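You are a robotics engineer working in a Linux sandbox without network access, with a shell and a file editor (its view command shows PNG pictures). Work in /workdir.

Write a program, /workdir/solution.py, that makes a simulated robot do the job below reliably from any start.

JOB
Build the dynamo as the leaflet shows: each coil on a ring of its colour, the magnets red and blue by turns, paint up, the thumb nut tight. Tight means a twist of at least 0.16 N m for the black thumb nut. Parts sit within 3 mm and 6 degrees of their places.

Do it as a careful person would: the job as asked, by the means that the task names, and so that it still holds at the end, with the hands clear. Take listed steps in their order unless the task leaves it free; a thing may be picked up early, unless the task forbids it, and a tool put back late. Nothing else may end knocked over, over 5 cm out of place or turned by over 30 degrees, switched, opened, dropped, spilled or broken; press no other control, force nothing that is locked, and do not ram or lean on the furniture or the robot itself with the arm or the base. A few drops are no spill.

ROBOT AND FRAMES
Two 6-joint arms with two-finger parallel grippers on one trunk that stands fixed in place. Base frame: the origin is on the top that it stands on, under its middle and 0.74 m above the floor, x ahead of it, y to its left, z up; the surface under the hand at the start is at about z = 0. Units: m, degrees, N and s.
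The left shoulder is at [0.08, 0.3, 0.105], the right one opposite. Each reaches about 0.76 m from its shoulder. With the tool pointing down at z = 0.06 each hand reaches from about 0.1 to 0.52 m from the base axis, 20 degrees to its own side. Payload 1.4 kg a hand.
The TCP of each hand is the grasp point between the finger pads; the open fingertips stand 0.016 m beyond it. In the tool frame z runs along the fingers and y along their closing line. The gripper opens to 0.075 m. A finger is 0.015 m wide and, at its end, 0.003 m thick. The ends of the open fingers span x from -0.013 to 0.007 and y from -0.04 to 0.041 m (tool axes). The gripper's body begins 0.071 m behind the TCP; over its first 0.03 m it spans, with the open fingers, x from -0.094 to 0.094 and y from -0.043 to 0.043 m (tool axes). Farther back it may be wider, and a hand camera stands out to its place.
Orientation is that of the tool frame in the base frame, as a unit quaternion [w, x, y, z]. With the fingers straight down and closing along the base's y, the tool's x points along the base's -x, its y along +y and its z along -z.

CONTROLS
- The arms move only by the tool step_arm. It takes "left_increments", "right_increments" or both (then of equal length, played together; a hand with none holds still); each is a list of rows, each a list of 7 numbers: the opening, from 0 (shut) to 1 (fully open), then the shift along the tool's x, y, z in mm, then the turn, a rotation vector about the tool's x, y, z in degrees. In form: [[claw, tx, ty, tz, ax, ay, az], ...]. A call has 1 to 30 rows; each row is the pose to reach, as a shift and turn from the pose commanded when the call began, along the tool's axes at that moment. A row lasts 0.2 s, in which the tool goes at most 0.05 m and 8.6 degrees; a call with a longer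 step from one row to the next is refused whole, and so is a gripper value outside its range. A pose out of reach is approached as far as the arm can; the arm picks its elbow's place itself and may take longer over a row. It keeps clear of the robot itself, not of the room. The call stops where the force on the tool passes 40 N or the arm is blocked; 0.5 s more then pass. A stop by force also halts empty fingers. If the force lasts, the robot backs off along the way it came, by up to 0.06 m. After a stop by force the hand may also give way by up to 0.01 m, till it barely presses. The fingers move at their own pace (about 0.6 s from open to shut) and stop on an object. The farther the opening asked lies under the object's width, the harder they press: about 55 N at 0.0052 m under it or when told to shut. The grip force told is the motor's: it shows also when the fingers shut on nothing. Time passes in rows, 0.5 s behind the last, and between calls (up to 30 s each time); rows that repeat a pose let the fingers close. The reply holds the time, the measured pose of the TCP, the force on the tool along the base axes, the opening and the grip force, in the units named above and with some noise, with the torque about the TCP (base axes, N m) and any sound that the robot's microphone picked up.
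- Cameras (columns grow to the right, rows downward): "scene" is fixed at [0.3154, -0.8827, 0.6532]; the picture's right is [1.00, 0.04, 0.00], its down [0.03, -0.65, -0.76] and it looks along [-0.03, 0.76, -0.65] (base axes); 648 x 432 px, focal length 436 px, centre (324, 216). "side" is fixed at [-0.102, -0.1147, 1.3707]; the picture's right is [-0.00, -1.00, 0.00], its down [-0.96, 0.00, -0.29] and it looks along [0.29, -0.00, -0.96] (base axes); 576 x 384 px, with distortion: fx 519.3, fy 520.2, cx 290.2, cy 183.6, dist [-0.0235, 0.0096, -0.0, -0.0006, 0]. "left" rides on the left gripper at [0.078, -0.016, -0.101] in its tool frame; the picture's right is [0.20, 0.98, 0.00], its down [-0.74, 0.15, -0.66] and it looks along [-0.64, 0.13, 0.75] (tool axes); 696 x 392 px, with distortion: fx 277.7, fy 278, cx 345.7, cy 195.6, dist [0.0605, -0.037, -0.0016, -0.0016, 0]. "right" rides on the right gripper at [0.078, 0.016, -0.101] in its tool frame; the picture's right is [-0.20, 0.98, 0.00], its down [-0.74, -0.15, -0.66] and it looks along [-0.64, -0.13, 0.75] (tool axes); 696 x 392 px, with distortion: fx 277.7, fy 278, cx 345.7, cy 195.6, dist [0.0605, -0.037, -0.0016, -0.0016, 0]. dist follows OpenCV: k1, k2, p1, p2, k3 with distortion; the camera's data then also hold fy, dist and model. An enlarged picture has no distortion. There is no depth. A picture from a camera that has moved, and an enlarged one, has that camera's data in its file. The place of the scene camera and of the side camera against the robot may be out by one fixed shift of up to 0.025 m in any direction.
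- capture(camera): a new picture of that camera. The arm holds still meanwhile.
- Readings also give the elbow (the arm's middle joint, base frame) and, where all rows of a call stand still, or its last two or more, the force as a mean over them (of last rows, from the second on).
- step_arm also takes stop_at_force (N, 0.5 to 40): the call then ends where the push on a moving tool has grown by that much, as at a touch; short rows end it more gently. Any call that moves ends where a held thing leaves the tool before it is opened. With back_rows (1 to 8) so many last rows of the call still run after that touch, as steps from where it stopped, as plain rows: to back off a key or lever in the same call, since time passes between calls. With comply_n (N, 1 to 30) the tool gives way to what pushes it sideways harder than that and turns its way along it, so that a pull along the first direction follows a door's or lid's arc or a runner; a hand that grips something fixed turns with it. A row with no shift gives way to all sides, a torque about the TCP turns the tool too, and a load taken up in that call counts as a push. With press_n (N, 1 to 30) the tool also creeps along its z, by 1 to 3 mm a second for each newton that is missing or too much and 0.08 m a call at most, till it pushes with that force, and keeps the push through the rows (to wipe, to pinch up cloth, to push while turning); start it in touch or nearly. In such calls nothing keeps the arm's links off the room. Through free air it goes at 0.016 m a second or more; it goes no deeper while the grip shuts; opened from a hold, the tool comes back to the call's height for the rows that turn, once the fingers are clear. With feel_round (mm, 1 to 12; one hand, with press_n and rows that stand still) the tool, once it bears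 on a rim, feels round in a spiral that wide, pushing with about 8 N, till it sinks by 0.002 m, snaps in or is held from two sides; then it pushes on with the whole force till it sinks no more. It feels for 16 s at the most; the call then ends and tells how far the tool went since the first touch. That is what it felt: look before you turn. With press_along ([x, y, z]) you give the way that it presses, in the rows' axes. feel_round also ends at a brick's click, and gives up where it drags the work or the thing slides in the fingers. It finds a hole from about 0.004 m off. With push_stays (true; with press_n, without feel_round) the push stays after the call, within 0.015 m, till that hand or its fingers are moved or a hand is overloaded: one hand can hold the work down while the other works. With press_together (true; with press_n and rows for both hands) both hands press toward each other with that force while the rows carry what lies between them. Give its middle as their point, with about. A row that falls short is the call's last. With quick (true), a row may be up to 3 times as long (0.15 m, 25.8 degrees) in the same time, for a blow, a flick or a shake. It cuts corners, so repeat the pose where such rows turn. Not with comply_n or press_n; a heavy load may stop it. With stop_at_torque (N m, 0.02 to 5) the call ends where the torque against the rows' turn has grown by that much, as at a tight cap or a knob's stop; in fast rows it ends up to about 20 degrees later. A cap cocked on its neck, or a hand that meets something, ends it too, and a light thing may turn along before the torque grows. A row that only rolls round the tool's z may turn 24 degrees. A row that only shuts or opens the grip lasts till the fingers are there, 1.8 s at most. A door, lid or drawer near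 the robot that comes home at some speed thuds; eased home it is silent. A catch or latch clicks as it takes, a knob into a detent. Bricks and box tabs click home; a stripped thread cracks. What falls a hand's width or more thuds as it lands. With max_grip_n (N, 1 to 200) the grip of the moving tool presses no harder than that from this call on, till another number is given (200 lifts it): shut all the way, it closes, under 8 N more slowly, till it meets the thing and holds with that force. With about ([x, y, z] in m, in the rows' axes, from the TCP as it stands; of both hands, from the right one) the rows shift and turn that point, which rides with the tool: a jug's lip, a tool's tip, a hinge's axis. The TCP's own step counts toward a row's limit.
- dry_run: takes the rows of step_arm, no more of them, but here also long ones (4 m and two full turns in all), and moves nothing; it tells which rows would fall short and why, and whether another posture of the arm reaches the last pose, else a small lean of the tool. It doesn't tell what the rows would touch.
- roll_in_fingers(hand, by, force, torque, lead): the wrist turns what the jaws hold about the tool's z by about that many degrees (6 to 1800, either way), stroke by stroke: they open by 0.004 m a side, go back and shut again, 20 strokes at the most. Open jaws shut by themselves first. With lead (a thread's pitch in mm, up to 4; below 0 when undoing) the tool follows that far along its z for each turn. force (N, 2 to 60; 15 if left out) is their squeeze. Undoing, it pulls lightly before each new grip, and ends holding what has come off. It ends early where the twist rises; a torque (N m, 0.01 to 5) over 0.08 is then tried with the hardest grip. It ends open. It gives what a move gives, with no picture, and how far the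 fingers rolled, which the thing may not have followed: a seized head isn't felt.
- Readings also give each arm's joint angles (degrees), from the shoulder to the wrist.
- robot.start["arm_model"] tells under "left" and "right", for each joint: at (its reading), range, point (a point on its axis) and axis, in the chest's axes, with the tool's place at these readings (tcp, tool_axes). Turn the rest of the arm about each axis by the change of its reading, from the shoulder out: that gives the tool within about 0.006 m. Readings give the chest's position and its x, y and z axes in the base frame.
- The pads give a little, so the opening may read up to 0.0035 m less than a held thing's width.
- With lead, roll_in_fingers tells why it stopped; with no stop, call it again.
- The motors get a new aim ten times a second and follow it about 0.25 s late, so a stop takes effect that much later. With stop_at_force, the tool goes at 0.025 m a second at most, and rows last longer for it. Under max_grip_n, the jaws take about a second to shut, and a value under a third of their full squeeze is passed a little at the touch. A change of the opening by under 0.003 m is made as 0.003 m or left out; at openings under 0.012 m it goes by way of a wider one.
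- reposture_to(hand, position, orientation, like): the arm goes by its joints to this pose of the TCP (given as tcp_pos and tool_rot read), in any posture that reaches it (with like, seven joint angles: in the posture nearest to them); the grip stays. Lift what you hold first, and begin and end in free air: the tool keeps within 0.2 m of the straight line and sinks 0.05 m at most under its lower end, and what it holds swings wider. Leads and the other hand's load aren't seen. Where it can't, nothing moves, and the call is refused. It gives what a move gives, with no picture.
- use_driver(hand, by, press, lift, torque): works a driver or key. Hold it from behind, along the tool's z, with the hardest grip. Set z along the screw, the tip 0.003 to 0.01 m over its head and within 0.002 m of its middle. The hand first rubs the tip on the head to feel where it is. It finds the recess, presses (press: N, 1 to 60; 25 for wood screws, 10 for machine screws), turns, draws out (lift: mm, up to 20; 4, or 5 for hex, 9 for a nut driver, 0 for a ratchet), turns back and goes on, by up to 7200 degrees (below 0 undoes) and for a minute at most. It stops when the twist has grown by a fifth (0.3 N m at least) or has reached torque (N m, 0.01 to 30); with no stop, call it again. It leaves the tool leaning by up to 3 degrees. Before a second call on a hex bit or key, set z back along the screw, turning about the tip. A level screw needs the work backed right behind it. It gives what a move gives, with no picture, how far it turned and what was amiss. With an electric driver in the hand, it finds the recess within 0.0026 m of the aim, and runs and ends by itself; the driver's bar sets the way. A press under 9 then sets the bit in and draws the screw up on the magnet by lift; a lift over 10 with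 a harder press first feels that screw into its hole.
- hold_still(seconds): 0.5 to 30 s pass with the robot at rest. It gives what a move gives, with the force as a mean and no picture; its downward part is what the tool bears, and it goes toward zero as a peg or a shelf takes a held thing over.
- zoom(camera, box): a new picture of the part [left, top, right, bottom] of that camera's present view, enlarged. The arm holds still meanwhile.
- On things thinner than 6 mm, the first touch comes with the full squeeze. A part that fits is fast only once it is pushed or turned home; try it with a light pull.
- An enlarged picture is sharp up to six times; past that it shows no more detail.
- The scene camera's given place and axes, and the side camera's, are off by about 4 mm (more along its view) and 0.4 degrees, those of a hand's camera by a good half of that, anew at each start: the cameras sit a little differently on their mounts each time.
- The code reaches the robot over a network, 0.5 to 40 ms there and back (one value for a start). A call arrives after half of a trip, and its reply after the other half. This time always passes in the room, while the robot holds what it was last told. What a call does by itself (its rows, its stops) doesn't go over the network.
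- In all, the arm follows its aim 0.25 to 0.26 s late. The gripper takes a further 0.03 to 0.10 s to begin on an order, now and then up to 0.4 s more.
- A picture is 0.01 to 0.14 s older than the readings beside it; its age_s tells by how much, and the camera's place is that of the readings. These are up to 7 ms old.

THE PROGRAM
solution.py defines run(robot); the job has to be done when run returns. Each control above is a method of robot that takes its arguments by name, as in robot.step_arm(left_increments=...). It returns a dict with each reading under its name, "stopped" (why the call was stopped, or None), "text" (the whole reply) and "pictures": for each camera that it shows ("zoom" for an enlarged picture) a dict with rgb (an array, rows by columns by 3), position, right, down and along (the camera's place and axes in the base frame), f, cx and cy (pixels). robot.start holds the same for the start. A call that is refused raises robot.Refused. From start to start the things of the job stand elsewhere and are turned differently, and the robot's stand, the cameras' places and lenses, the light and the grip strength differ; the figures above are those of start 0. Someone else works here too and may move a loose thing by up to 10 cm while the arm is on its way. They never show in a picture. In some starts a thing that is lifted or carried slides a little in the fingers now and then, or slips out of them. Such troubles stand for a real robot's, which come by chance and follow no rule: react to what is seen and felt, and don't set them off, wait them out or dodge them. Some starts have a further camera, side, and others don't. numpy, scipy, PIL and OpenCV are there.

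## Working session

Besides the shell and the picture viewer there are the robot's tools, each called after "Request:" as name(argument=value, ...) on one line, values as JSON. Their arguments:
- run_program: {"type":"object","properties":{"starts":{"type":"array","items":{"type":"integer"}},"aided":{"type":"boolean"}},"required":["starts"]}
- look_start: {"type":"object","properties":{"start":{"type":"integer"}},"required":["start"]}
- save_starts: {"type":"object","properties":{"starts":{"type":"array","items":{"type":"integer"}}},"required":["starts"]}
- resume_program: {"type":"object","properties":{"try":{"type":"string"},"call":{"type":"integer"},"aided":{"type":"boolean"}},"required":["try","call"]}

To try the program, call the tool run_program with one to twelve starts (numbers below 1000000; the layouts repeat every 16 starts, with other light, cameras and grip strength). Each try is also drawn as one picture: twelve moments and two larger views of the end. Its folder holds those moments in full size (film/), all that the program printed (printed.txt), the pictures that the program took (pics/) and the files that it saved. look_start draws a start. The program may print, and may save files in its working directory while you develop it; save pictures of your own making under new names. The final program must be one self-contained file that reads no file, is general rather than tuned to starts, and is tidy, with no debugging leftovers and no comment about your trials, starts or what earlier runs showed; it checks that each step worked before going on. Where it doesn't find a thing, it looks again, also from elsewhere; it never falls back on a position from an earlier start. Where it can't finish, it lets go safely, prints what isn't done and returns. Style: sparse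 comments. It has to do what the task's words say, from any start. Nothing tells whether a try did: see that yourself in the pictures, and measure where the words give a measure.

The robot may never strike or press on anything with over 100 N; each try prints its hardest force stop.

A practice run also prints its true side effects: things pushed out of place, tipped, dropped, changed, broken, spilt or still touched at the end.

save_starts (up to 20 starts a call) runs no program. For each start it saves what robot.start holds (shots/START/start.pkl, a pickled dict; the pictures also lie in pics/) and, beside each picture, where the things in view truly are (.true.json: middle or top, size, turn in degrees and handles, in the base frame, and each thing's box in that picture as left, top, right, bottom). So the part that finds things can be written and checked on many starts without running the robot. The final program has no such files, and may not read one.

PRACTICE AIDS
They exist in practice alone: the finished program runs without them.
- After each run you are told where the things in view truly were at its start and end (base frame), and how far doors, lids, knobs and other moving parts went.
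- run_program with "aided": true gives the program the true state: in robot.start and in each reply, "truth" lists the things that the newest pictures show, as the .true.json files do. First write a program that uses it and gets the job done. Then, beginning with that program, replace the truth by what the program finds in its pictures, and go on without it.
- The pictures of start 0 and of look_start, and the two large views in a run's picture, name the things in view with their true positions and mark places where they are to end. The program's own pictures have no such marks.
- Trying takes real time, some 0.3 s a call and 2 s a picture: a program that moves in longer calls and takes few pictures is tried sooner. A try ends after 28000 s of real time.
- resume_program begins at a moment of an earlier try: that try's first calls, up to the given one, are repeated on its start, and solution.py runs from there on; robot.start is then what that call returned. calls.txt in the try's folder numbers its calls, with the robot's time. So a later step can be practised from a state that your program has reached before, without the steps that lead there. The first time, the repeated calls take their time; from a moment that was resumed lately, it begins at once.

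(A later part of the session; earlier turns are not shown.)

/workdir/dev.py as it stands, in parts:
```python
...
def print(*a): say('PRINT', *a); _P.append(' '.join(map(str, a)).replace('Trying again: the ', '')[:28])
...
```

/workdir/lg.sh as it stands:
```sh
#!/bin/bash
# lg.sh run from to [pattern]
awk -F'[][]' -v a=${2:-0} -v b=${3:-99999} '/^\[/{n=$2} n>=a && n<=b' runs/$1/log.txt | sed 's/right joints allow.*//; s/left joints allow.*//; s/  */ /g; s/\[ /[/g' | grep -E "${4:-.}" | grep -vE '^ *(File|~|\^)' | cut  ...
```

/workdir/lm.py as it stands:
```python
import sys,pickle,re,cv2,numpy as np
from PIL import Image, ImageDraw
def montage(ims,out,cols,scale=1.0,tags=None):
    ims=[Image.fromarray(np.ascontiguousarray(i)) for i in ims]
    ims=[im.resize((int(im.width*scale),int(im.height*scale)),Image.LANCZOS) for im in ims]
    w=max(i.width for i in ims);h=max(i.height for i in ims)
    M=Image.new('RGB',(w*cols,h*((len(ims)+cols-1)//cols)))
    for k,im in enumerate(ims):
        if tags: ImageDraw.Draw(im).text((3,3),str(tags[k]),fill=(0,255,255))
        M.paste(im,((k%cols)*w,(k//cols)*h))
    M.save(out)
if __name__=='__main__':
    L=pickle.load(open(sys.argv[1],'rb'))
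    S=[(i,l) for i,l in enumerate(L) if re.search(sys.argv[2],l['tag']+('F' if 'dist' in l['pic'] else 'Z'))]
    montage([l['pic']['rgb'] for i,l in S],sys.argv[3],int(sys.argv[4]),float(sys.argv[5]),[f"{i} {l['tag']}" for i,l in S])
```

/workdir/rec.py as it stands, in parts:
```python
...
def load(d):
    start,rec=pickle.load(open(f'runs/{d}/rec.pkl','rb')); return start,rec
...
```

Request:
run_program(starts=[1,2,4,5,7,8,9,19,27,28,29,30], aided=true)

```text
start 1: the program ran to its end; ended at 654 s after 490 calls; force stops 0; side effects: none; picture: runs/013_start1/film.png
truly, at the start (base frame, m): yellow coil middle [0.415, 0.022, 0.009], turned 95.0 degrees; green coil middle [0.076, -0.08, 0.009], turned -87.0 degrees; yellow coil middle [0.307, 0.146, 0.009], turned 68.0 degrees; green coil middle [0.379, 0.158, 0.009], turned 134.0 degrees; white coil middle [0.157, -0.062, 0.009], turned 100.0 degrees; brass shaft sleeve middle [0.21, 0.005, 0.012], turned 74.0 degrees; rotor bearing middle [0.503, 0.092, 0.005], turned 106.0 degrees; magnet rotor middle [0.402, -0.419, 0.013], turned 22.0 degrees; rotor bearing middle [0.478, 0.022, 0.005], turned 3.0 degrees; red rotor magnet middle [0.179, -0.283, 0.008], turned -132.0 degrees; blue rotor magnet middle [0.152, -0.367, 0.008], turned -174.0 degrees; red rotor magnet middle [0.205, -0.432, 0.008], turned -122.0 degrees; blue rotor magnet middle [0.246, -0.517, 0.008], turned 40.0 degrees; black thumb nut middle [0.269, -0.449, 0.008], turned -79.0 degrees; stator plate middle [0.303, -0.21, 0.037], turned -90.0 degrees; dynamo leaflet middle [0.619, -0.154, 0.133], turned -91.0 degrees
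truly, at the end (base frame, m): yellow coil middle [0.276, -0.162, 0.021], turned 104.0 degrees; green coil middle [0.358, -0.21, 0.021], turned -119.0 degrees; white coil middle [0.33, -0.162, 0.021], turned 122.0 degrees; yellow coil middle [0.33, -0.257, 0.021], turned 15.0 degrees; green coil middle [0.249, -0.21, 0.021], turned 78.0 degrees; white coil middle [0.276, -0.257, 0.021], turned 14.0 degrees; brass shaft sleeve middle [0.303, -0.209, 0.024], turned 30.0 degrees; rotor bearing middle [0.303, -0.21, 0.059], turned 150.0 degrees; magnet rotor middle [0.303, -0.209, 0.049], turned 62.0 degrees; rotor bearing middle [0.303, -0.21, 0.04], turned 67.0 degrees; red rotor magnet middle [0.355, -0.192, 0.048], turned -89.0 degrees; blue rotor magnet middle [0.287, -0.156, 0.048], turned -43.0 degrees; red rotor magnet middle [0.25, -0.225, 0.048], turned -56.0 degrees; blue rotor magnet middle [0.32, -0.261, 0.048], turned 99.0 degrees; black thumb nut middle [0.303, -0.21, 0.072], turned -135.0 degrees; stator plate middle [0.303, -0.21, 0.037], turned -90.0 degrees
Trying again: there is no wa|The dynamo is built.

start 2: the program ran to its end; ended at 638 s after 506 calls; force stops 0; side effects: none; picture: runs/013_start2/film.png
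truly, at the start (base frame, m): yellow coil middle [0.306, 0.261, 0.009], turned -94.0 degrees; green coil middle [0.128, 0.127, 0.009], turned -74.0 degrees; white coil middle [0.344, 0.176, 0.009], turned -111.0 degrees; yellow coil middle [0.33, 0.395, 0.009], turned 99.0 degrees; green coil middle [0.208, 0.392, 0.009], turned -68.0 degrees; white coil middle [0.199, 0.251, 0.009], turned 13.0 degrees; brass shaft sleeve middle [0.285, 0.199, 0.012], turned 160.0 degrees; rotor bearing middle [0.418, 0.202, 0.005], turned 69.0 degrees; magnet rotor middle [0.357, -0.144, 0.013], turned -172.0 degrees; rotor bearing middle [0.428, 0.325, 0.005], turned -172.0 degrees; red rotor magnet middle [0.077, 0.018, 0.008], turned -24.0 degrees; blue rotor magnet middle [0.039, -0.154, 0.008], turned 140.0 degrees; red rotor magnet middle [0.141, -0.165, 0.008], turned 174.0 degrees; blue rotor magnet middle [0.224, -0.232, 0.008], turned -154.0 degrees; black thumb nut middle [0.364, -0.319, 0.008], turned 155.0 degrees; dynamo leaflet middle [0.566, 0.132, 0.133], turned -90.0 degrees
truly, at the end (base frame, m): yellow coil middle [0.226, 0.088, 0.021], turned -136.0 degrees; green coil middle [0.307, 0.04, 0.021], turned -53.0 degrees; white coil middle [0.28, 0.087, 0.021], turned -22.0 degrees; yellow coil middle [0.28, -0.007, 0.021], turned 86.0 degrees; green coil middle [0.198, 0.04, 0.021], turned -161.0 degrees; white coil middle [0.226, -0.007, 0.021], turned -40.0 degrees; brass shaft sleeve middle [0.253, 0.041, 0.024], turned 132.0 degrees; rotor bearing middle [0.253, 0.04, 0.059], turned 9.0 degrees; magnet rotor middle [0.253, 0.041, 0.049], turned -169.0 degrees; rotor bearing middle [0.253, 0.04, 0.04], turned 73.0 degrees; red rotor magnet middle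 [0.299, 0.01, 0.048], turned -29.0 degrees; blue rotor magnet middle [0.222, -0.005, 0.048], turned 125.0 degrees; red rotor magnet middle [0.207, 0.072, 0.048], turned -165.0 degrees; blue rotor magnet middle [0.283, 0.086, 0.048], turned -107.0 degrees; black thumb nut middle [0.253, 0.04, 0.072], turned 45.0 degrees; stator plate middle [0.253, 0.04, 0.037], turned -90.0 degrees
bearing is not where it was.|The dynamo is built.

start 4: the program ran to its end; ended at 396 s after 502 calls; force stops 0; side effects: none; picture: runs/013_start4/film.png
truly, at the start (base frame, m): yellow coil middle [0.319, 0.317, 0.009], turned -89.0 degrees; green coil middle [0.174, 0.134, 0.009], turned -94.0 degrees; white coil middle [0.448, 0.179, 0.009], turned 55.0 degrees; yellow coil middle [0.222, 0.365, 0.009], turned 63.0 degrees; green coil middle [0.403, 0.378, 0.009], turned -98.0 degrees; white coil middle [0.24, 0.268, 0.009], turned 51.0 degrees; brass shaft sleeve middle [0.142, 0.397, 0.012], turned -95.0 degrees; rotor bearing middle [0.58, 0.365, 0.005], turned 88.0 degrees; magnet rotor middle [0.392, -0.103, 0.013], turned -97.0 degrees; rotor bearing middle [0.444, 0.035, 0.005], turned -175.0 degrees; red rotor magnet middle [0.134, 0.008, 0.008], turned -71.0 degrees; blue rotor magnet middle [0.275, -0.159, 0.008], turned -19.0 degrees; red rotor magnet middle [0.194, -0.091, 0.008], turned -16.0 degrees; blue rotor magnet middle [0.238, -0.258, 0.008], turned 150.0 degrees; black thumb nut middle [0.31, -0.351, 0.008], turned 8.0 degrees; stator plate middle [0.303, 0.09, 0.037], turned -90.0 degrees
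truly, at the end (base frame, m): green coil middle [0.358, 0.09, 0.021], turned -79.0 degrees; white coil middle [0.33, 0.138, 0.021], turned 153.0 degrees; yellow coil middle [0.331, 0.043, 0.021], turned 40.0 degrees; green coil middle [0.249, 0.09, 0.021], turned -156.0 degrees; brass shaft sleeve middle [0.304, 0.09, 0.024], turned 149.0 degrees; rotor bearing middle [0.58, 0.365, 0.005], turned 88.0 degrees; magnet rotor middle [0.303, 0.09, 0.049], turned -68.0 degrees; rotor bearing middle [0.303, 0.09, 0.04], turned -80.0 degrees; red rotor magnet middle [0.134, 0.008, 0.008], turned -71.0 degrees; blue rotor magnet middle [0.275, -0.159, 0.008], turned -19.0 degrees; red rotor magnet middle [0.194, -0.091, 0.008], turned -16.0 degrees; blue rotor magnet middle [0.238, -0.258, 0.008], turned 150.0 degrees; black thumb nut middle [0.31, -0.351, 0.008], turned 8.0 degrees; stator plate middle [0.303, 0.09, 0.037], turned -90.0 degrees; stripped gear middle [0.158, -0.62, 0.013], turned -90.0 degrees; dynamo leaflet middle [0.617, 0.066, 0.133], turned -89.0 degrees
bearing is not where it was.|Not finished: the bearing is

start 5: the program ran to its end; ended at 216 s after 196 calls; force stops 4, the hardest at 47 N; side effects: none; picture: runs/013_start5/film.png
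truly, at the start (base frame, m): yellow coil middle [0.369, 0.324, 0.009], turned -140.0 degrees; green coil middle [0.122, 0.148, 0.009], turned -160.0 degrees; white coil middle [0.405, 0.258, 0.009], turned -104.0 degrees; yellow coil middle [0.192, 0.44, 0.009], turned 118.0 degrees; green coil middle [0.342, 0.392, 0.009], turned 162.0 degrees; white coil middle [0.179, 0.326, 0.009], turned -134.0 degrees; brass shaft sleeve middle [0.526, 0.369, 0.012], turned -125.0 degrees; rotor bearing middle [0.455, 0.168, 0.005], turned 63.0 degrees; magnet rotor middle [0.378, -0.149, 0.013], turned -91.0 degrees; rotor bearing middle [0.395, 0.476, 0.005], turned 73.0 degrees; red rotor magnet middle [0.205, -0.025, 0.008], turned -79.0 degrees; blue rotor magnet middle [0.188, -0.134, 0.008], turned -56.0 degrees; red rotor magnet middle [0.101, -0.026, 0.008], turned -41.0 degrees; blue rotor magnet middle [0.117, -0.222, 0.008], turned 117.0 degrees; black thumb nut middle [0.256, -0.26, 0.008], turned -91.0 degrees; stator plate middle [0.303, 0.09, 0.037], turned -90.0 degrees
truly, at the end (base frame, m): yellow coil middle [0.276, 0.138, 0.021], turned -141.0 degrees; green coil middle [0.357, 0.09, 0.021], turned -121.0 degrees; white coil middle [0.33, 0.137, 0.021], turned -19.0 degrees; yellow coil middle [0.33, 0.043, 0.021], turned 30.0 degrees; green coil middle [0.248, 0.09, 0.021], turned 66.0 degrees; white coil middle [0.276, 0.043, 0.021], turned 126.0 degrees; brass shaft sleeve middle [0.526, 0.369, 0.012], turned -125.0 degrees; rotor bearing middle [0.455, 0.168, 0.005], turned 64.0 degrees; magnet rotor middle [0.378, -0.149, 0.013], turned -91.0 degrees; rotor bearing middle [0.395, 0.476, 0.005], turned 73.0 degrees; red rotor magnet middle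 [0.205, -0.025, 0.008], turned -79.0 degrees; blue rotor magnet middle [0.188, -0.134, 0.008], turned -56.0 degrees; red rotor magnet middle [0.101, -0.026, 0.008], turned -41.0 degrees; blue rotor magnet middle [0.117, -0.222, 0.008], turned 117.0 degrees; black thumb nut middle [0.256, -0.26, 0.008], turned -91.0 degrees; stator plate middle [0.303, 0.09, 0.037], turned -90.0 degrees
left arm did not get through|left arm did not get through|left arm did not get through|left arm did not get through|left arm did not get through|left arm did not get through|Not finished: the sleeve cou|While clearing the hands: th

start 7: the program ran to its end; ended at 630 s after 479 calls; force stops 0; side effects: none; picture: runs/013_start7/film.png
truly, at the start (base frame, m): yellow coil middle [0.206, 0.108, 0.009], turned -78.0 degrees; green coil middle [0.147, 0.115, 0.009], turned -177.0 degrees; white coil middle [0.358, 0.076, 0.009], turned -93.0 degrees; yellow coil middle [0.242, 0.248, 0.009], turned -100.0 degrees; green coil middle [0.203, 0.344, 0.009], turned 82.0 degrees; white coil middle [0.36, 0.195, 0.009], turned -66.0 degrees; brass shaft sleeve middle [0.421, 0.009, 0.012], turned -79.0 degrees; rotor bearing middle [0.41, -0.07, 0.005], turned 77.0 degrees; magnet rotor middle [0.331, -0.282, 0.013], turned 1.0 degrees; rotor bearing middle [0.273, 0.123, 0.005], turned -62.0 degrees; red rotor magnet middle [0.065, -0.155, 0.008], turned 12.0 degrees; blue rotor magnet middle [0.181, -0.318, 0.008], turned 68.0 degrees; red rotor magnet middle [0.139, -0.192, 0.008], turned 32.0 degrees; blue rotor magnet middle [0.206, -0.391, 0.008], turned -107.0 degrees; black thumb nut middle [0.296, -0.408, 0.008], turned 65.0 degrees; stator plate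 middle [0.253, -0.06, 0.037], turned -90.0 degrees
truly, at the end (base frame, m): yellow coil middle [0.226, -0.013, 0.021], turned -77.0 degrees; green coil middle [0.307, -0.06, 0.021], turned 140.0 degrees; white coil middle [0.28, -0.012, 0.021], turned -172.0 degrees; yellow coil middle [0.28, -0.107, 0.021], turned -175.0 degrees; white coil middle [0.226, -0.107, 0.021], turned -114.0 degrees; brass shaft sleeve middle [0.253, -0.06, 0.024], turned -103.0 degrees; rotor bearing middle [0.253, -0.06, 0.04], turned 84.0 degrees; magnet rotor middle [0.252, -0.06, 0.049], turned 47.0 degrees; rotor bearing middle [0.253, -0.06, 0.059], turned -98.0 degrees; red rotor magnet middle [0.197, -0.062, 0.048], turned -13.0 degrees; blue rotor magnet middle [0.25, -0.005, 0.048], turned 161.0 degrees; red rotor magnet middle [0.307, -0.059, 0.048], turned 45.0 degrees; blue rotor magnet middle [0.253, -0.115, 0.048], turned -14.0 degrees; black thumb nut middle [0.253, -0.06, 0.072], turned 14.0 degrees; stator plate middle [0.253, -0.06, 0.037], turned -90.0 degrees; dynamo leaflet middle [0.567, -0.025, 0.133], turned -89.0 degrees
The dynamo is built.

start 8: the program ran to its end; ended at 621 s after 477 calls; force stops 0; side effects: none; picture: runs/013_start8/film.png
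truly, at the start (base frame, m): yellow coil middle [0.366, 0.239, 0.009], turned -44.0 degrees; green coil middle [0.284, 0.132, 0.009], turned -121.0 degrees; white coil middle [0.442, 0.048, 0.009], turned -144.0 degrees; yellow coil middle [0.189, 0.374, 0.009], turned 57.0 degrees; green coil middle [0.508, 0.189, 0.009], turned 82.0 degrees; white coil middle [0.157, 0.199, 0.009], turned -29.0 degrees; brass shaft sleeve middle [0.418, 0.315, 0.012], turned -7.0 degrees; rotor bearing middle [0.428, 0.377, 0.005], turned 38.0 degrees; magnet rotor middle [0.405, -0.231, 0.013], turned -97.0 degrees; rotor bearing middle [0.098, 0.047, 0.005], turned -139.0 degrees; red rotor magnet middle [0.138, -0.07, 0.008], turned -94.0 degrees; blue rotor magnet middle [0.051, -0.1, 0.008], turned -94.0 degrees; red rotor magnet middle [0.217, -0.135, 0.008], turned -146.0 degrees; blue rotor magnet middle [0.34, -0.412, 0.008], turned 66.0 degrees; black thumb nut middle [0.404, -0.381, 0.008], turned -77.0 degrees; dynamo leaflet middle [0.605, -0.077, 0.133], turned -90.0 degrees
truly, at the end (base frame, m): yellow coil middle [0.276, 0.038, 0.021], turned -85.0 degrees; green coil middle [0.357, -0.01, 0.021], turned -100.0 degrees; white coil middle [0.33, 0.037, 0.021], turned -157.0 degrees; yellow coil middle [0.33, -0.057, 0.021], turned 12.0 degrees; green coil middle [0.248, -0.01, 0.021], turned 56.0 degrees; white coil middle [0.276, -0.057, 0.021], turned -62.0 degrees; brass shaft sleeve middle [0.303, -0.01, 0.024], turned -72.0 degrees; rotor bearing middle [0.303, -0.01, 0.059], turned -31.0 degrees; magnet rotor middle [0.302, -0.01, 0.049], turned -58.0 degrees; rotor bearing middle [0.303, -0.01, 0.04], turned -176.0 degrees; red rotor magnet middle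 [0.25, 0.003, 0.048], turned -63.0 degrees; blue rotor magnet middle [0.316, 0.044, 0.048], turned -49.0 degrees; red rotor magnet middle [0.356, -0.022, 0.048], turned -150.0 degrees; blue rotor magnet middle [0.29, -0.063, 0.048], turned 138.0 degrees; black thumb nut middle [0.303, -0.01, 0.072], turned 149.0 degrees; stator plate middle [0.303, -0.01, 0.037], turned -90.0 degrees
The dynamo is built.

start 9: the program ran to its end; ended at 569 s after 585 calls; force stops 0; side effects: none; picture: runs/013_start9/film.png
truly, at the start (base frame, m): yellow coil middle [0.374, 0.13, 0.009], turned -70.0 degrees; green coil middle [0.245, 0.02, 0.009], turned -94.0 degrees; white coil middle [0.304, 0.054, 0.009], turned 16.0 degrees; yellow coil middle [0.138, 0.249, 0.009], turned -123.0 degrees; green coil middle [0.275, 0.127, 0.009], turned -147.0 degrees; white coil middle [0.195, 0.149, 0.009], turned 163.0 degrees; brass shaft sleeve middle [0.401, 0.028, 0.012], turned -180.0 degrees; rotor bearing middle [0.118, 0.017, 0.005], turned -9.0 degrees; magnet rotor middle [0.364, -0.291, 0.013], turned -94.0 degrees; rotor bearing middle [0.387, -0.08, 0.005], turned -55.0 degrees; red rotor magnet middle [0.054, -0.155, 0.008], turned 122.0 degrees; blue rotor magnet middle [0.153, -0.407, 0.008], turned 55.0 degrees; red rotor magnet middle [0.211, -0.353, 0.008], turned 44.0 degrees; blue rotor magnet middle [0.34, -0.425, 0.008], turned -46.0 degrees; black thumb nut middle [0.418, -0.525, 0.008], turned 41.0 degrees; dynamo leaflet middle [0.57, -0.114, 0.133], turned -89.0 degrees
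truly, at the end (base frame, m): yellow coil middle [0.226, -0.063, 0.021], turned -106.0 degrees; green coil middle [0.308, -0.109, 0.021], turned -116.0 degrees; white coil middle [0.226, -0.157, 0.021], turned -82.0 degrees; yellow coil middle [0.281, -0.157, 0.021], turned 145.0 degrees; green coil middle [0.198, -0.11, 0.021], turned 170.0 degrees; white coil middle [0.28, -0.062, 0.021], turned 76.0 degrees; brass shaft sleeve middle [0.253, -0.11, 0.024], turned -108.0 degrees; rotor bearing middle [0.253, -0.11, 0.059], turned -49.0 degrees; magnet rotor middle [0.252, -0.109, 0.049], turned -49.0 degrees; rotor bearing middle [0.253, -0.11, 0.04], turned -43.0 degrees; red rotor magnet middle [0.307, -0.113, 0.048], turned 78.0 degrees; blue rotor magnet middle [0.153, -0.407, 0.008], turned 55.0 degrees; red rotor magnet middle [0.197, -0.105, 0.048], turned 126.0 degrees; blue rotor magnet middle [0.256, -0.054, 0.048], turned 34.0 degrees; black thumb nut middle [0.418, -0.525, 0.008], turned 41.0 degrees; stator plate middle [0.253, -0.11, 0.037], turned -90.0 degrees
white slipped out of the fin|Trying again: there is no wa|Not finished: the blue was n

start 19: the program ran to its end; ended at 656 s after 490 calls; force stops 0; side effects: none; picture: runs/013_start19/film.png
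truly, at the start (base frame, m): yellow coil middle [0.433, 0.118, 0.009], turned -109.0 degrees; green coil middle [0.256, 0.087, 0.009], turned -14.0 degrees; white coil middle [0.466, 0.017, 0.009], turned -63.0 degrees; yellow coil middle [0.117, 0.141, 0.009], turned 3.0 degrees; green coil middle [0.33, 0.063, 0.009], turned -94.0 degrees; white coil middle [0.171, -0.03, 0.009], turned -149.0 degrees; brass shaft sleeve middle [0.402, 0.206, 0.012], turned 147.0 degrees; rotor bearing middle [0.464, 0.18, 0.005], turned -40.0 degrees; magnet rotor middle [0.393, -0.375, 0.013], turned 176.0 degrees; rotor bearing middle [0.322, 0.141, 0.005], turned 51.0 degrees; red rotor magnet middle [0.162, -0.106, 0.008], turned -74.0 degrees; blue rotor magnet middle [0.263, -0.276, 0.008], turned -80.0 degrees; red rotor magnet middle [0.061, -0.153, 0.008], turned 38.0 degrees; blue rotor magnet middle [0.192, -0.423, 0.008], turned -165.0 degrees; black thumb nut middle [0.441, -0.5, 0.008], turned -18.0 degrees; stator plate middle [0.303, -0.11, 0.037], turned -90.0 degrees
truly, at the end (base frame, m): yellow coil middle [0.25, -0.042, 0.021], turned -129.0 degrees; green coil middle [0.224, -0.09, 0.021], turned -30.0 degrees; white coil middle [0.252, -0.137, 0.021], turned -92.0 degrees; yellow coil middle [0.307, -0.135, 0.021], turned 0.0 degrees; green coil middle [0.333, -0.088, 0.021], turned -54.0 degrees; white coil middle [0.304, -0.041, 0.021], turned -134.0 degrees; brass shaft sleeve middle [0.278, -0.088, 0.024], turned 105.0 degrees; rotor bearing middle [0.278, -0.089, 0.059], turned -97.0 degrees; magnet rotor middle [0.278, -0.088, 0.049], turned -127.0 degrees; rotor bearing middle [0.278, -0.088, 0.04], turned 6.0 degrees; red rotor magnet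 middle [0.332, -0.08, 0.048], turned -126.0 degrees; blue rotor magnet middle [0.27, -0.035, 0.048], turned -36.0 degrees; red rotor magnet middle [0.223, -0.097, 0.048], turned 3.0 degrees; blue rotor magnet middle [0.285, -0.142, 0.048], turned -58.0 degrees; black thumb nut middle [0.278, -0.089, 0.072], turned -20.0 degrees; stator plate middle [0.278, -0.089, 0.037], turned -89.0 degrees
right arm did not get throug|right arm did not get throug|The dynamo is built.

start 27: the program ran to its end; ended at 656 s after 464 calls; force stops 0; side effects: none; picture: runs/013_start27/film.png
truly, at the start (base frame, m): yellow coil middle [0.453, 0.087, 0.009], turned 58.0 degrees; green coil middle [0.136, 0.069, 0.009], turned 89.0 degrees; white coil middle [0.323, 0.072, 0.009], turned -161.0 degrees; yellow coil middle [0.121, 0.141, 0.009], turned -166.0 degrees; green coil middle [0.346, 0.245, 0.009], turned 159.0 degrees; white coil middle [0.228, 0.14, 0.009], turned 165.0 degrees; brass shaft sleeve middle [0.519, 0.213, 0.012], turned 70.0 degrees; rotor bearing middle [0.447, -0.072, 0.005], turned -132.0 degrees; magnet rotor middle [0.406, -0.3, 0.013], turned -88.0 degrees; rotor bearing middle [0.22, 0.212, 0.005], turned -37.0 degrees; red rotor magnet middle [0.234, -0.266, 0.008], turned 113.0 degrees; blue rotor magnet middle [0.278, -0.399, 0.008], turned 5.0 degrees; red rotor magnet middle [0.27, -0.318, 0.008], turned -56.0 degrees; blue rotor magnet middle [0.185, -0.391, 0.008], turned 88.0 degrees; black thumb nut middle [0.242, -0.469, 0.008], turned -70.0 degrees; stator plate middle [0.303, -0.11, 0.037], turned -90.0 degrees
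truly, at the end (base frame, m): yellow coil middle [0.276, -0.062, 0.021], turned 28.0 degrees; green coil middle [0.358, -0.11, 0.021], turned 44.0 degrees; white coil middle [0.33, -0.063, 0.021], turned 146.0 degrees; yellow coil middle [0.33, -0.157, 0.021], turned -169.0 degrees; green coil middle [0.249, -0.11, 0.021], turned 105.0 degrees; white coil middle [0.276, -0.157, 0.021], turned 139.0 degrees; brass shaft sleeve middle [0.303, -0.11, 0.024], turned 19.0 degrees; rotor bearing middle [0.303, -0.11, 0.059], turned -60.0 degrees; magnet rotor middle [0.303, -0.11, 0.049], turned -49.0 degrees; rotor bearing middle [0.303, -0.11, 0.04], turned -103.0 degrees; red rotor magnet middle [0.357, -0.113, 0.048], turned 136.0 degrees; blue rotor magnet middle [0.306, -0.055, 0.048], turned 74.0 degrees; red rotor magnet middle [0.248, -0.107, 0.048], turned -6.0 degrees; blue rotor magnet middle [0.3, -0.164, 0.048], turned 179.0 degrees; black thumb nut middle [0.303, -0.11, 0.072], turned -120.0 degrees; stator plate middle [0.303, -0.11, 0.037], turned -90.0 degrees
bearing is not where it was.|The dynamo is built.

start 28: the program ran to its end; ended at 666 s after 511 calls; force stops 0; side effects: none; picture: runs/013_start28/film.png
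truly, at the start (base frame, m): yellow coil middle [0.43, 0.087, 0.009], turned -97.0 degrees; green coil middle [0.178, -0.05, 0.009], turned -170.0 degrees; white coil middle [0.35, 0.033, 0.009], turned 155.0 degrees; yellow coil middle [0.142, 0.187, 0.009], turned 112.0 degrees; green coil middle [0.425, 0.019, 0.009], turned 141.0 degrees; white coil middle [0.188, 0.026, 0.009], turned -129.0 degrees; brass shaft sleeve middle [0.38, 0.16, 0.012], turned -32.0 degrees; rotor bearing middle [0.446, -0.102, 0.005], turned 62.0 degrees; magnet rotor middle [0.385, -0.33, 0.013], turned -88.0 degrees; rotor bearing middle [0.371, 0.096, 0.005], turned -174.0 degrees; red rotor magnet middle [0.223, -0.228, 0.008], turned -135.0 degrees; blue rotor magnet middle [0.154, -0.238, 0.008], turned -178.0 degrees; red rotor magnet middle [0.268, -0.342, 0.008], turned -90.0 degrees; blue rotor magnet middle [0.194, -0.354, 0.008], turned -171.0 degrees; black thumb nut middle [0.508, -0.483, 0.008], turned -2.0 degrees; stator plate middle [0.303, -0.11, 0.037], turned -90.0 degrees
truly, at the end (base frame, m): yellow coil middle [0.276, -0.063, 0.021], turned -37.0 degrees; green coil middle [0.358, -0.11, 0.021], turned 157.0 degrees; white coil middle [0.33, -0.062, 0.021], turned -173.0 degrees; yellow coil middle [0.33, -0.157, 0.021], turned 53.0 degrees; green coil middle [0.249, -0.11, 0.021], turned 115.0 degrees; white coil middle [0.275, -0.157, 0.021], turned 176.0 degrees; brass shaft sleeve middle [0.303, -0.11, 0.024], turned -68.0 degrees; rotor bearing middle [0.303, -0.11, 0.04], turned 75.0 degrees; magnet rotor middle [0.302, -0.11, 0.049], turned -54.0 degrees; rotor bearing middle [0.303, -0.11, 0.059], turned -85.0 degrees; red rotor magnet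 middle [0.356, -0.118, 0.048], turned -128.0 degrees; blue rotor magnet middle [0.311, -0.056, 0.048], turned -136.0 degrees; red rotor magnet middle [0.249, -0.101, 0.048], turned -29.0 degrees; blue rotor magnet middle [0.293, -0.163, 0.048], turned -75.0 degrees; black thumb nut middle [0.303, -0.11, 0.072], turned 48.0 degrees; stator plate middle [0.303, -0.11, 0.037], turned -90.0 degrees
rotor is not where it was.|The dynamo is built.

start 29: the program ran to its end; ended at 597 s after 428 calls; force stops 0; side effects: none; picture: runs/013_start29/film.png
truly, at the start (base frame, m): yellow coil middle [0.323, 0.141, 0.009], turned -77.0 degrees; green coil middle [0.15, 0.222, 0.009], turned 138.0 degrees; white coil middle [0.372, 0.199, 0.009], turned 0.0 degrees; yellow coil middle [0.296, 0.4, 0.009], turned -47.0 degrees; green coil middle [0.437, 0.172, 0.009], turned 83.0 degrees; white coil middle [0.285, 0.254, 0.009], turned -95.0 degrees; brass shaft sleeve middle [0.265, 0.153, 0.012], turned 135.0 degrees; rotor bearing middle [0.471, 0.075, 0.005], turned 75.0 degrees; magnet rotor middle [0.406, -0.268, 0.013], turned 71.0 degrees; rotor bearing middle [0.369, 0.315, 0.005], turned 64.0 degrees; red rotor magnet middle [0.219, -0.125, 0.008], turned -82.0 degrees; blue rotor magnet middle [0.24, -0.234, 0.008], turned -48.0 degrees; red rotor magnet middle [0.165, -0.181, 0.008], turned 114.0 degrees; blue rotor magnet middle [0.187, -0.293, 0.008], turned 169.0 degrees; black thumb nut middle [0.371, -0.414, 0.008], turned -158.0 degrees; dynamo leaflet middle [0.609, 0.061, 0.133], turned -88.0 degrees
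truly, at the end (base frame, m): yellow coil middle [0.276, 0.037, 0.021], turned -96.0 degrees; green coil middle [0.248, -0.01, 0.021], turned 119.0 degrees; white coil middle [0.33, 0.037, 0.021], turned 84.0 degrees; yellow coil middle [0.33, -0.057, 0.021], turned -65.0 degrees; green coil middle [0.358, -0.01, 0.021], turned 56.0 degrees; white coil middle [0.276, -0.057, 0.021], turned -143.0 degrees; brass shaft sleeve middle [0.302, -0.01, 0.024], turned 108.0 degrees; rotor bearing middle [0.302, -0.01, 0.04], turned 92.0 degrees; magnet rotor middle [0.302, -0.01, 0.049], turned 107.0 degrees; rotor bearing middle [0.303, -0.01, 0.059], turned 10.0 degrees; red rotor magnet middle [0.35, -0.036, 0.048], turned -87.0 degrees; blue rotor magnet middle [0.328, 0.038, 0.048], turned -18.0 degrees; red rotor magnet middle [0.253, 0.016, 0.048], turned 114.0 degrees; blue rotor magnet middle [0.276, -0.059, 0.048], turned -125.0 degrees; black thumb nut middle [0.303, -0.01, 0.072], turned 137.0 degrees; stator plate middle [0.303, -0.01, 0.037], turned -90.0 degrees
Trying again: a move of the |The dynamo is built.

start 30: the program ran to its end; ended at 533 s after 452 calls; force stops 0; side effects: none; picture: runs/013_start30/film.png
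truly, at the start (base frame, m): yellow coil middle [0.363, 0.17, 0.009], turned 83.0 degrees; green coil middle [0.234, 0.146, 0.009], turned -101.0 degrees; white coil middle [0.444, 0.137, 0.009], turned 117.0 degrees; yellow coil middle [0.313, 0.381, 0.009], turned -36.0 degrees; green coil middle [0.461, 0.252, 0.009], turned -172.0 degrees; white coil middle [0.235, 0.216, 0.009], turned -119.0 degrees; brass shaft sleeve middle [0.145, 0.018, 0.012], turned -37.0 degrees; rotor bearing middle [0.549, 0.372, 0.005], turned 173.0 degrees; magnet rotor middle [0.417, -0.19, 0.013], turned -93.0 degrees; rotor bearing middle [0.217, 0.373, 0.005], turned 176.0 degrees; red rotor magnet middle [0.25, -0.141, 0.008], turned -140.0 degrees; blue rotor magnet middle [0.047, -0.158, 0.008], turned 120.0 degrees; red rotor magnet middle [0.154, -0.197, 0.008], turned 175.0 degrees; blue rotor magnet middle [0.335, -0.403, 0.008], turned -112.0 degrees; black thumb nut middle [0.345, -0.349, 0.008], turned 161.0 degrees; stator plate middle [0.303, -0.01, 0.037], turned -90.0 degrees
truly, at the end (base frame, m): yellow coil middle [0.276, 0.038, 0.021], turned 55.0 degrees; green coil middle [0.358, -0.01, 0.021], turned -105.0 degrees; white coil middle [0.331, 0.037, 0.021], turned -155.0 degrees; yellow coil middle [0.331, -0.057, 0.021], turned -47.0 degrees; green coil middle [0.248, -0.01, 0.021], turned 136.0 degrees; white coil middle [0.276, -0.057, 0.021], turned -152.0 degrees; brass shaft sleeve middle [0.303, -0.01, 0.024], turned -62.0 degrees; rotor bearing middle [0.303, -0.01, 0.06], turned 173.0 degrees; magnet rotor middle [0.303, -0.01, 0.049], turned -59.0 degrees; rotor bearing middle [0.303, -0.01, 0.041], turned 100.0 degrees; red rotor magnet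 middle [0.357, -0.023, 0.046], turned -137.0 degrees; blue rotor magnet middle [0.316, 0.043, 0.046], turned 76.0 degrees; red rotor magnet middle [0.258, -0.149, 0.008], turned 47.0 degrees; blue rotor magnet middle [0.335, -0.403, 0.008], turned -112.0 degrees; black thumb nut middle [0.345, -0.349, 0.008], turned 161.0 degrees; stator plate middle [0.303, -0.01, 0.037], turned -90.0 degrees
rotor is not where it was.|rotor is not where it was.|rotor is not where it was.|rotor is not where it was.|rotor is not where it was.|rotor is not where it was.|Not finished: the red could
```

```bash
cd /workdir; grep -h "PRINT" runs/013_start*/log.txt -H | sed 's/runs.013_//; s/.log.txt//; s/PRINT //' | cut -c1-170; W=230 ./lg.sh 013_start8 385 477 "stop_at_torque|see_in_seat|>> |look_in|push" | cut -c1-230 | tail -32
```

```text
start1:[157] Trying again: there is no way to take the yellow.
start1:[489] The dynamo is built.
start19:[229] Trying again: the right arm did not get through.
start19:[232] Trying again: the right arm did not get through.
start19:[489] The dynamo is built.
start2:[177] Trying again: the bearing is not where it was.
start2:[505] The dynamo is built.
start27:[174] Trying again: the bearing is not where it was.
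start27:[463] The dynamo is built.
start28:[242] Trying again: the rotor is not where it was.
start28:[510] The dynamo is built.
start29:[338] Trying again: a move of the right arm was refused (row 1 steps farther than a row can; nothing moved).
start29:[426] The dynamo is built.
start30:[337] Trying again: the rotor is not where it was.
start30:[357] Trying again: the rotor is not where it was.
start30:[377] Trying again: the rotor is not where it was.
start30:[397] Trying again: the rotor is not where it was.
start30:[419] Trying again: the rotor is not where it was.
start30:[444] Trying again: the rotor is not where it was.
start30:[444] Not finished: the red could not be mounted.
start4:[255] Trying again: the bearing is not where it was.
start4:[501] Not finished: the bearing is out of reach.
start5:[174] Trying again: the left arm did not get through.
start5:[178] Trying again: the left arm did not get through.
start5:[182] Trying again: the left arm did not get through.
start5:[186] Trying again: the left arm did not get through.
start5:[190] Trying again: the left arm did not get through.
start5:[194] Trying again: the left arm did not get through.
start5:[194] Not finished: the sleeve could not be mounted.
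start5:[195] While clearing the hands: the left arm did not get through.
start7:[478] The dynamo is built.
start8:[476] The dynamo is built.
start9:[91] Trying again: the white slipped out of the fingers.
start9:[257] Trying again: there is no way to take the yellow.
start9:[584] Not finished: the blue was not found.
[387] >> push_in right seat(rotor,[0. 0. 28.]) [294.77 -12.37 64.5 ] tilt [0.04 -0.16] yaw -14.4 False
[388] << push_in = True
[394] << see_in_seat right nut seat(rotor,[0. 0. 28.]) = [0. 0. 9.5] tilt [0. 0.] yaw 0.0 fit([296.01 -10.99 36.42] tilt [-0.26 -0.01] yaw -14.5 q 0.90/0.90 n 477)
[394] >> screw_down right seat(rotor,[0. 0. 28.]) 9.50
[400] step r 22 [0. 1.36 0.26 -1.5 1.25 0.43 160.23] {'stop_at_torque': 0.08} -> [297.7 -2.6 90.5] F [2.9 3.7 3.6] w 31.1 T [-0.18 0.01 0.06] t 434.0 
[406] step r 22 [0. 2.3 0.05 -0.34 0.92 -0.39 160.1 ] {'stop_at_torque': 0.08} -> [297.2 -2.3 91.7] F [3.7 2.8 4.9] w 31.3 T [-0.35 0.14 0.09] t 449.6 
[412] step r 22 [0. 2.1 0.49 -0.87 1.01 -0.08 160.26] {'stop_at_torque': 0.08} -> [298. -2.6 91.4] F [3.2 5.1 0.9] w 30.8 T [-0.17 0.04 0.04] t 464.0 
[418] step r 22 [0. 3.47 0.22 -1.89 1.02 0.07 160.17] {'stop_at_torque': 0.08} -> [298.5 -2.9 90.6] F [1.8 3.2 1.3] w 30.8 T [-0.1 -0.05 0.04] t 480.9 
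[424] step r 22 [0. 2.64 0.4 -2.22 1.3 -0.2 160.43] {'stop_at_torque': 0.08} -> [298.1 -2.4 90.7] F [3.2 3.5 -0.4] w 31.3 T [0.13 0.04 0.07] t 495.5 
[430] step r 22 [0. 1.98 0.29 -1.22 0.9 -0.43 160.34] {'stop_at_torque': 0.08} -> [297.9 -2.4 90.6] F [3.6 4. 1.3] w 31.3 T [-0.17 0.1 0.05] t 509.9 
[436] step r 22 [0. 2.25 0.21 -0.51 1.2 -0.01 160.31] {'stop_at_torque': 0.08} -> [297.6 -3. 90.8] F [-3.3 -2.6 -0.4] w 30.5 T [0.05 -0.05 0.04] t 526.2 
[442] step r 22 [0. 1.42 0.55 -1.51 0.98 -0.16 160.26] {'stop_at_torque': 0.08} -> [297.4 -1.9 90.8] F [3.9 3.9 0.8] w 31.3 T [-0.04 0.02 0.05] t 541.6 
[448] step r 22 [0. 2.04 0.56 -0.77 1.13 -0.23 160.08] {'stop_at_torque': 0.08} -> [297.8 -2.4 91.4] F [1.9 1. -0.4] w 31.6 T [-0.04 0.02 0.07] t 556.5 
[454] step r 22 [0. 2.04 0.16 -0.08 1.18 -0.08 160.22] {'stop_at_torque': 0.08} -> [296.3 -1.5 91.2] F [3.1 3.4 4.9] w 30.8 T [-0.13 0. 0.06] t 573.2 
[460] step r 22 [0. 0.93 0.65 -1.41 0.97 -0.17 160.46] {'stop_at_torque': 0.08} -> [296.6 -1.9 90.5] F [-2.3 -2. -3.8] w 30.8 T [-0.07 0.04 0.03] t 587.7 
[466] step r 22 [0. 1.76 0.32 -1.55 1.11 -0.39 160.12] {'stop_at_torque': 0.08} -> [296.6 -2.1 90.6] F [-2.2 -1.2 0.6] w 31.3 T [0.06 0. -0.03] t 602.5 stopped in row 22 (right hand): the torque grew by the amount asked; the comma
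[472] step r 29 [0. -0.77 -0.24 -0.04 -0.06 -0.09 42.29] {'stop_at_torque': 0.25} -> [295. -4.4 88.9] F [-1. -0.8 -0.5] w 31.1 T [-0.1 -0.01 -0.03] t 615.0 stopped in row 12 (right hand): the torque grew by the amount asked; the c
[476] << see_in_seat right nut seat(rotor,[0. 0. 28.]) = [0. 0. 0.75] tilt [0. 0.] yaw 0.0 fit([294.84 -14.23 35.02] tilt [-0.29 0.07] yaw -14.5 q 0.95/0.95 n 475)
```

```bash
cd /workdir && W=250 ./lg.sh 013_start5 168 196 | cut -c1-250 | head -40; sed -n '/<< survey/,/missing/p' runs/013_start5/log.txt | tail -4 | cut -c1-600
```

```text
[168] step l 1 [0.61 0. 0. 0. 0. 0. 0. ] -> [328.6 36.9 32.4] F [0.7 -1.4 0.1] w 45.5 t 184.6 
[169] step l 4 [0.61 -0.95 -0.09 -32. 0. -0. 0. ] -> [329. 36.9 56.9] F [-0.5 0. -1.7] w 45.5 t 185.9 
[170] << sight stator [295.59 90.55 0.14] tilt [-0.11 -0.13] yaw 0.3 q 1.00 n 173 moved 0.35
[171] << see_in_seat left yellow seat(stator,[27. -47. 12.]) = [0.7 -0.31 0.57] tilt [0.15 -0.01] yaw -0.7 fit([323.52 43.65 12.87] tilt [0.04 -0.14] yaw -0.4 q 0.98/0.95 n 138)
[171] << mount = yellow@[323.3 43.8 12. ]
[171] >> mount sleeve seat(stator,[0. 0. 12.])
[171] << plan sleeve@[509.1 368.9 0. ] seat(stator,[0. 0. 12.]) = (left, 0, [296.02 90.41 37. ] tilt [0. 0.] yaw 138.4)
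[171] >> pick left sleeve@[509.1 368.9 0. ] 0 0.00
[172] step l 13 [0.41 96.68 368.06 -1.55 -2.25 1.02 -2.65] -> [512. 372.8 71. ] F [-14.9 3.4 15.4] w 29.9 t 189.5 
[173] << close_look left sleeve@[517.6 368.7 -2.4] fit([517.22 368.59 -4.36] tilt [0.26 0.52] yaw 0.0 q 0.97/0.97 n 179)
[174] step l 4 [0.41 -14.15 3.96 21.49 0.61 -0.58 10.33] -> [526.9 382.9 80.1] F [-19.5 1.6 10.2] w 29.9 t 191.1 stopped in row 4 (left hand): the force on the tool passed its limit at 47 N (the readings are from after the stop); the commanded pose i
[174] !! pick Trouble the left arm did not get through
[174] PRINT Trying again: the left arm did not get through.
[174] >> free_hand
[175] step l 1 [0.41 0. 0. 0. 0. 0. 0. ] -> [527.1 383. 80.1] F [-14.3 1.6 12.4] w 29.9 t 191.8 stops so far: 1, the hardest at 47 N
[176] step l 1 [0.56 0. 0. 0. 0. 0. 0. ] -> [527. 385.1 85.2] F [-6.5 -0.6 -0.8] w 41.5 t 193.8 stops so far: 1, the hardest at 47 N
[177] step l 2 [0.56 0.16 2.1 -15.92 -3.32 -2.2 -0.34] -> [525.1 380.1 84.1] F [7. 0.1 1.8] w 41.5 t 194.9 stops so far: 1, the hardest at 47 N
[177] << plan sleeve@[517.6 368.7 -2.4] seat(stator,[0. 0. 12.]) = (left, 0, [296.02 90.41 37. ] tilt [0. 0.] yaw 138.4)
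[177] >> pick left sleeve@[517.6 368.7 -2.4] 0 0.00
[178] step l 4 [0.41 -9.47 -13.35 32.91 6.43 -0.03 5.59] -> [518.9 375.6 71.3] F [-13.5 8.6 24.3] w 31.0 t 196.4 stops so far: 1, the hardest at 47 N
[178] !! pick Trouble the left arm did not get through
[178] PRINT Trying again: the left arm did not get through.
[178] >> free_hand
[179] step l 1 [0.41 0. 0. 0. 0. 0. 0. ] -> [518.9 375.6 71.4] F [-13.5 8.5 23.4] w 31.3 t 197.2 stops so far: 1, the hardest at 47 N
[180] step l 1 [0.58 0. 0. 0. 0. 0. 0. ] -> [514.5 375.9 71.7] F [-12.4 6.8 24.9] w 42.6 t 198.1 stops so far: 1, the hardest at 47 N
[181] step l 3 [0.58 0.66 1.39 -29. -3.44 -2.04 -0.19] -> [522.1 371.6 82.8] F [2.7 3.1 5.7] w 43.2 t 199.2 stops so far: 1, the hardest at 47 N
[181] << plan sleeve@[517.6 368.7 -2.4] seat(stator,[0. 0. 12.]) = (left, 0, [296.02 90.41 37. ] tilt [0. 0.] yaw 138.4)
[181] >> pick left sleeve@[517.6 368.7 -2.4] 0 0.00
[182] step l 2 [0.41 -5.09 -3.17 33.03 3.68 0.99 1.05] -> [515.6 370.6 68.6] F [-14.8 7.8 24.5] w 32.2 t 200.2 stops so far: 1, the hardest at 47 N
[182] !! pick Trouble the left arm did not get through
[182] PRINT Trying again: the left arm did not get through.
[182] >> free_hand
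[183] step l 1 [0.41 0. 0. 0. 0. 0. 0. ] -> [515.6 370.6 68.6] F [-15.9 5.6 24.3] w 32.2 t 200.9 stops so far: 1, the hardest at 47 N
[184] step l 1 [0.59 0. 0. 0. 0. 0. 0. ] -> [520.3 371.6 80.9] F [-12.2 0.9 11.8] w 43.5 t 202.1 stopped in row 1 (left hand): the force on the tool passed its limit at 44 N (the readings are from after the stop); the commanded pose is now the measur
[185] step l 2 [0.59 -0.45 1.1 -20.04 -3.49 -1.95 -0.04] -> [517.9 370.1 89.3] F [-0.3 -0.2 -1.4] w 44.4 t 203.0 stops so far: 2, the hardest at 47 N
[185] << plan sleeve@[517.6 368.7 -2.4] seat(stator,[0. 0. 12.]) = (left, 0, [296.02 90.41 37. ] tilt [0. 0.] yaw 138.4)
[185] >> pick left sleeve@[517.6 368.7 -2.4] 0 0.00
[186] step l 3 [0.41 -5.92 0.84 40.01 3.2 1.62 -0.06] -> [512.6 373.3 73.8] F [5.3 0.3 2.9] w 31.3 t 204.5 stopped in row 3 (left hand): the force on the tool passed its limit at 40 N (the readings are from after the stop); the commanded pose is now 
[186] !! pick Trouble the left arm did not get through
[186] PRINT Trying again: the left arm did not get through.
  red@[ 90.3 -26.5   0. ] 1.1
  blue@[ 108.8 -226.1    0. ] 1.0
  blue@[ 177.9 -141.7    0. ] 1.3
  nut@[ 243.2 -267.9    0. ] 1.1 missing [] [ 408.  408.  408.  712.  712. 2000.  712.  712.  704.  704.  520.  512.  512.  512.  512.  512.  672. 2000. 2000. 2000. 2000. 2000. 2000.] [array([ 0.88,  1.14, -0.9 ,  3.37,  3.31,  2.51]), array([ 0.31, -1.32,  2.07,  1.2 ,  0.84, -1.11])] [290.32  93.04   0.  ] [True, True]
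```

View /workdir/runs/013_start5/film.png

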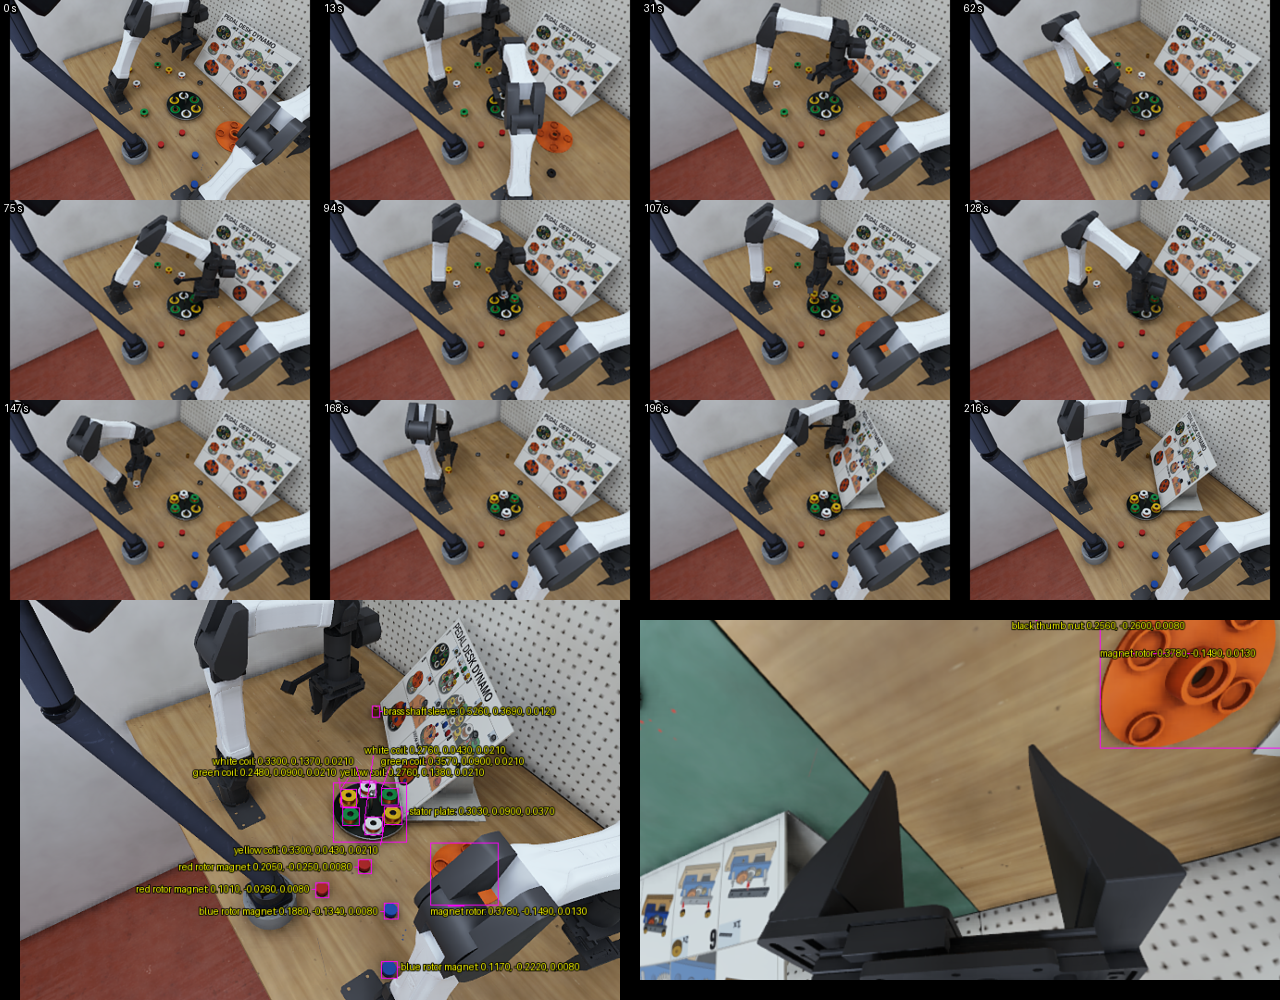

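```bash
cd /workdir && cat > tr.py <<'E'
# tr.py run name-substring : true pose of a thing whenever it changes
import rec,sys,numpy as np
st,R=rec.load(sys.argv[1]); last={}
def things(r):
    t=r.get('truth') or []
    return t['things'] if isinstance(t,dict) else t
for i,(n,k,r) in enumerate([(0,0,st)]+R):
    if isinstance(r,str): continue
    lo,hi=(int(sys.argv[3]),int(sys.argv[4])) if len(sys.argv)>3 else (0,1e9)
    if not lo<=i<=hi: continue
    for t in things(r):
        if sys.argv[2] in t['name']:
            key=(t['name'],tuple(t['centre']),t.get('tilt'),t.get('yaw'))
            if key not in last: print(i,t['name'],np.round(np.array(t['centre'])*1000),'yaw',t.get('yaw'),'tilt',t.get('tilt'),t['size'] if len(last)==0 else ''); last[key]=1
E
python3 tr.py 013_start5 leaflet; python3 rec.py v/a.png 3 0.7 013_start5:1-24,173
```

```text
172 dynamo leaflet [543. 162. 140.] yaw -117.0 tilt 2 [0.42, 0.193, 0.265]
174 dynamo leaflet [544. 162. 141.] yaw -120.0 tilt 5 
176 dynamo leaflet [540. 162. 139.] yaw -120.0 tilt 4 
177 dynamo leaflet [539. 163. 139.] yaw -120.0 tilt 3 
178 dynamo leaflet [538. 164. 141.] yaw -119.0 tilt 2 
180 dynamo leaflet [536. 166. 141.] yaw -120.0 tilt 2 
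181 dynamo leaflet [539. 159. 139.] yaw -120.0 tilt 3 
182 dynamo leaflet [541. 158. 141.] yaw -118.0 tilt 2 
184 dynamo leaflet [540. 161. 143.] yaw -120.0 tilt 3 
185 dynamo leaflet [537. 161. 139.] yaw -120.0 tilt 3 
186 dynamo leaflet [540. 155. 139.] yaw -120.0 tilt 3 
188 dynamo leaflet [540. 155. 139.] yaw -120.0 tilt 4 
190 dynamo leaflet [538. 157. 139.] yaw -120.0 tilt 3 
191 dynamo leaflet [537. 158. 139.] yaw -120.0 tilt 2 
192 dynamo leaflet [538. 157. 139.] yaw -121.0 tilt 3 
193 dynamo leaflet [536. 159. 139.] yaw -121.0 tilt 2 
194 dynamo leaflet [535. 163. 142.] yaw -121.0 tilt 2 
```

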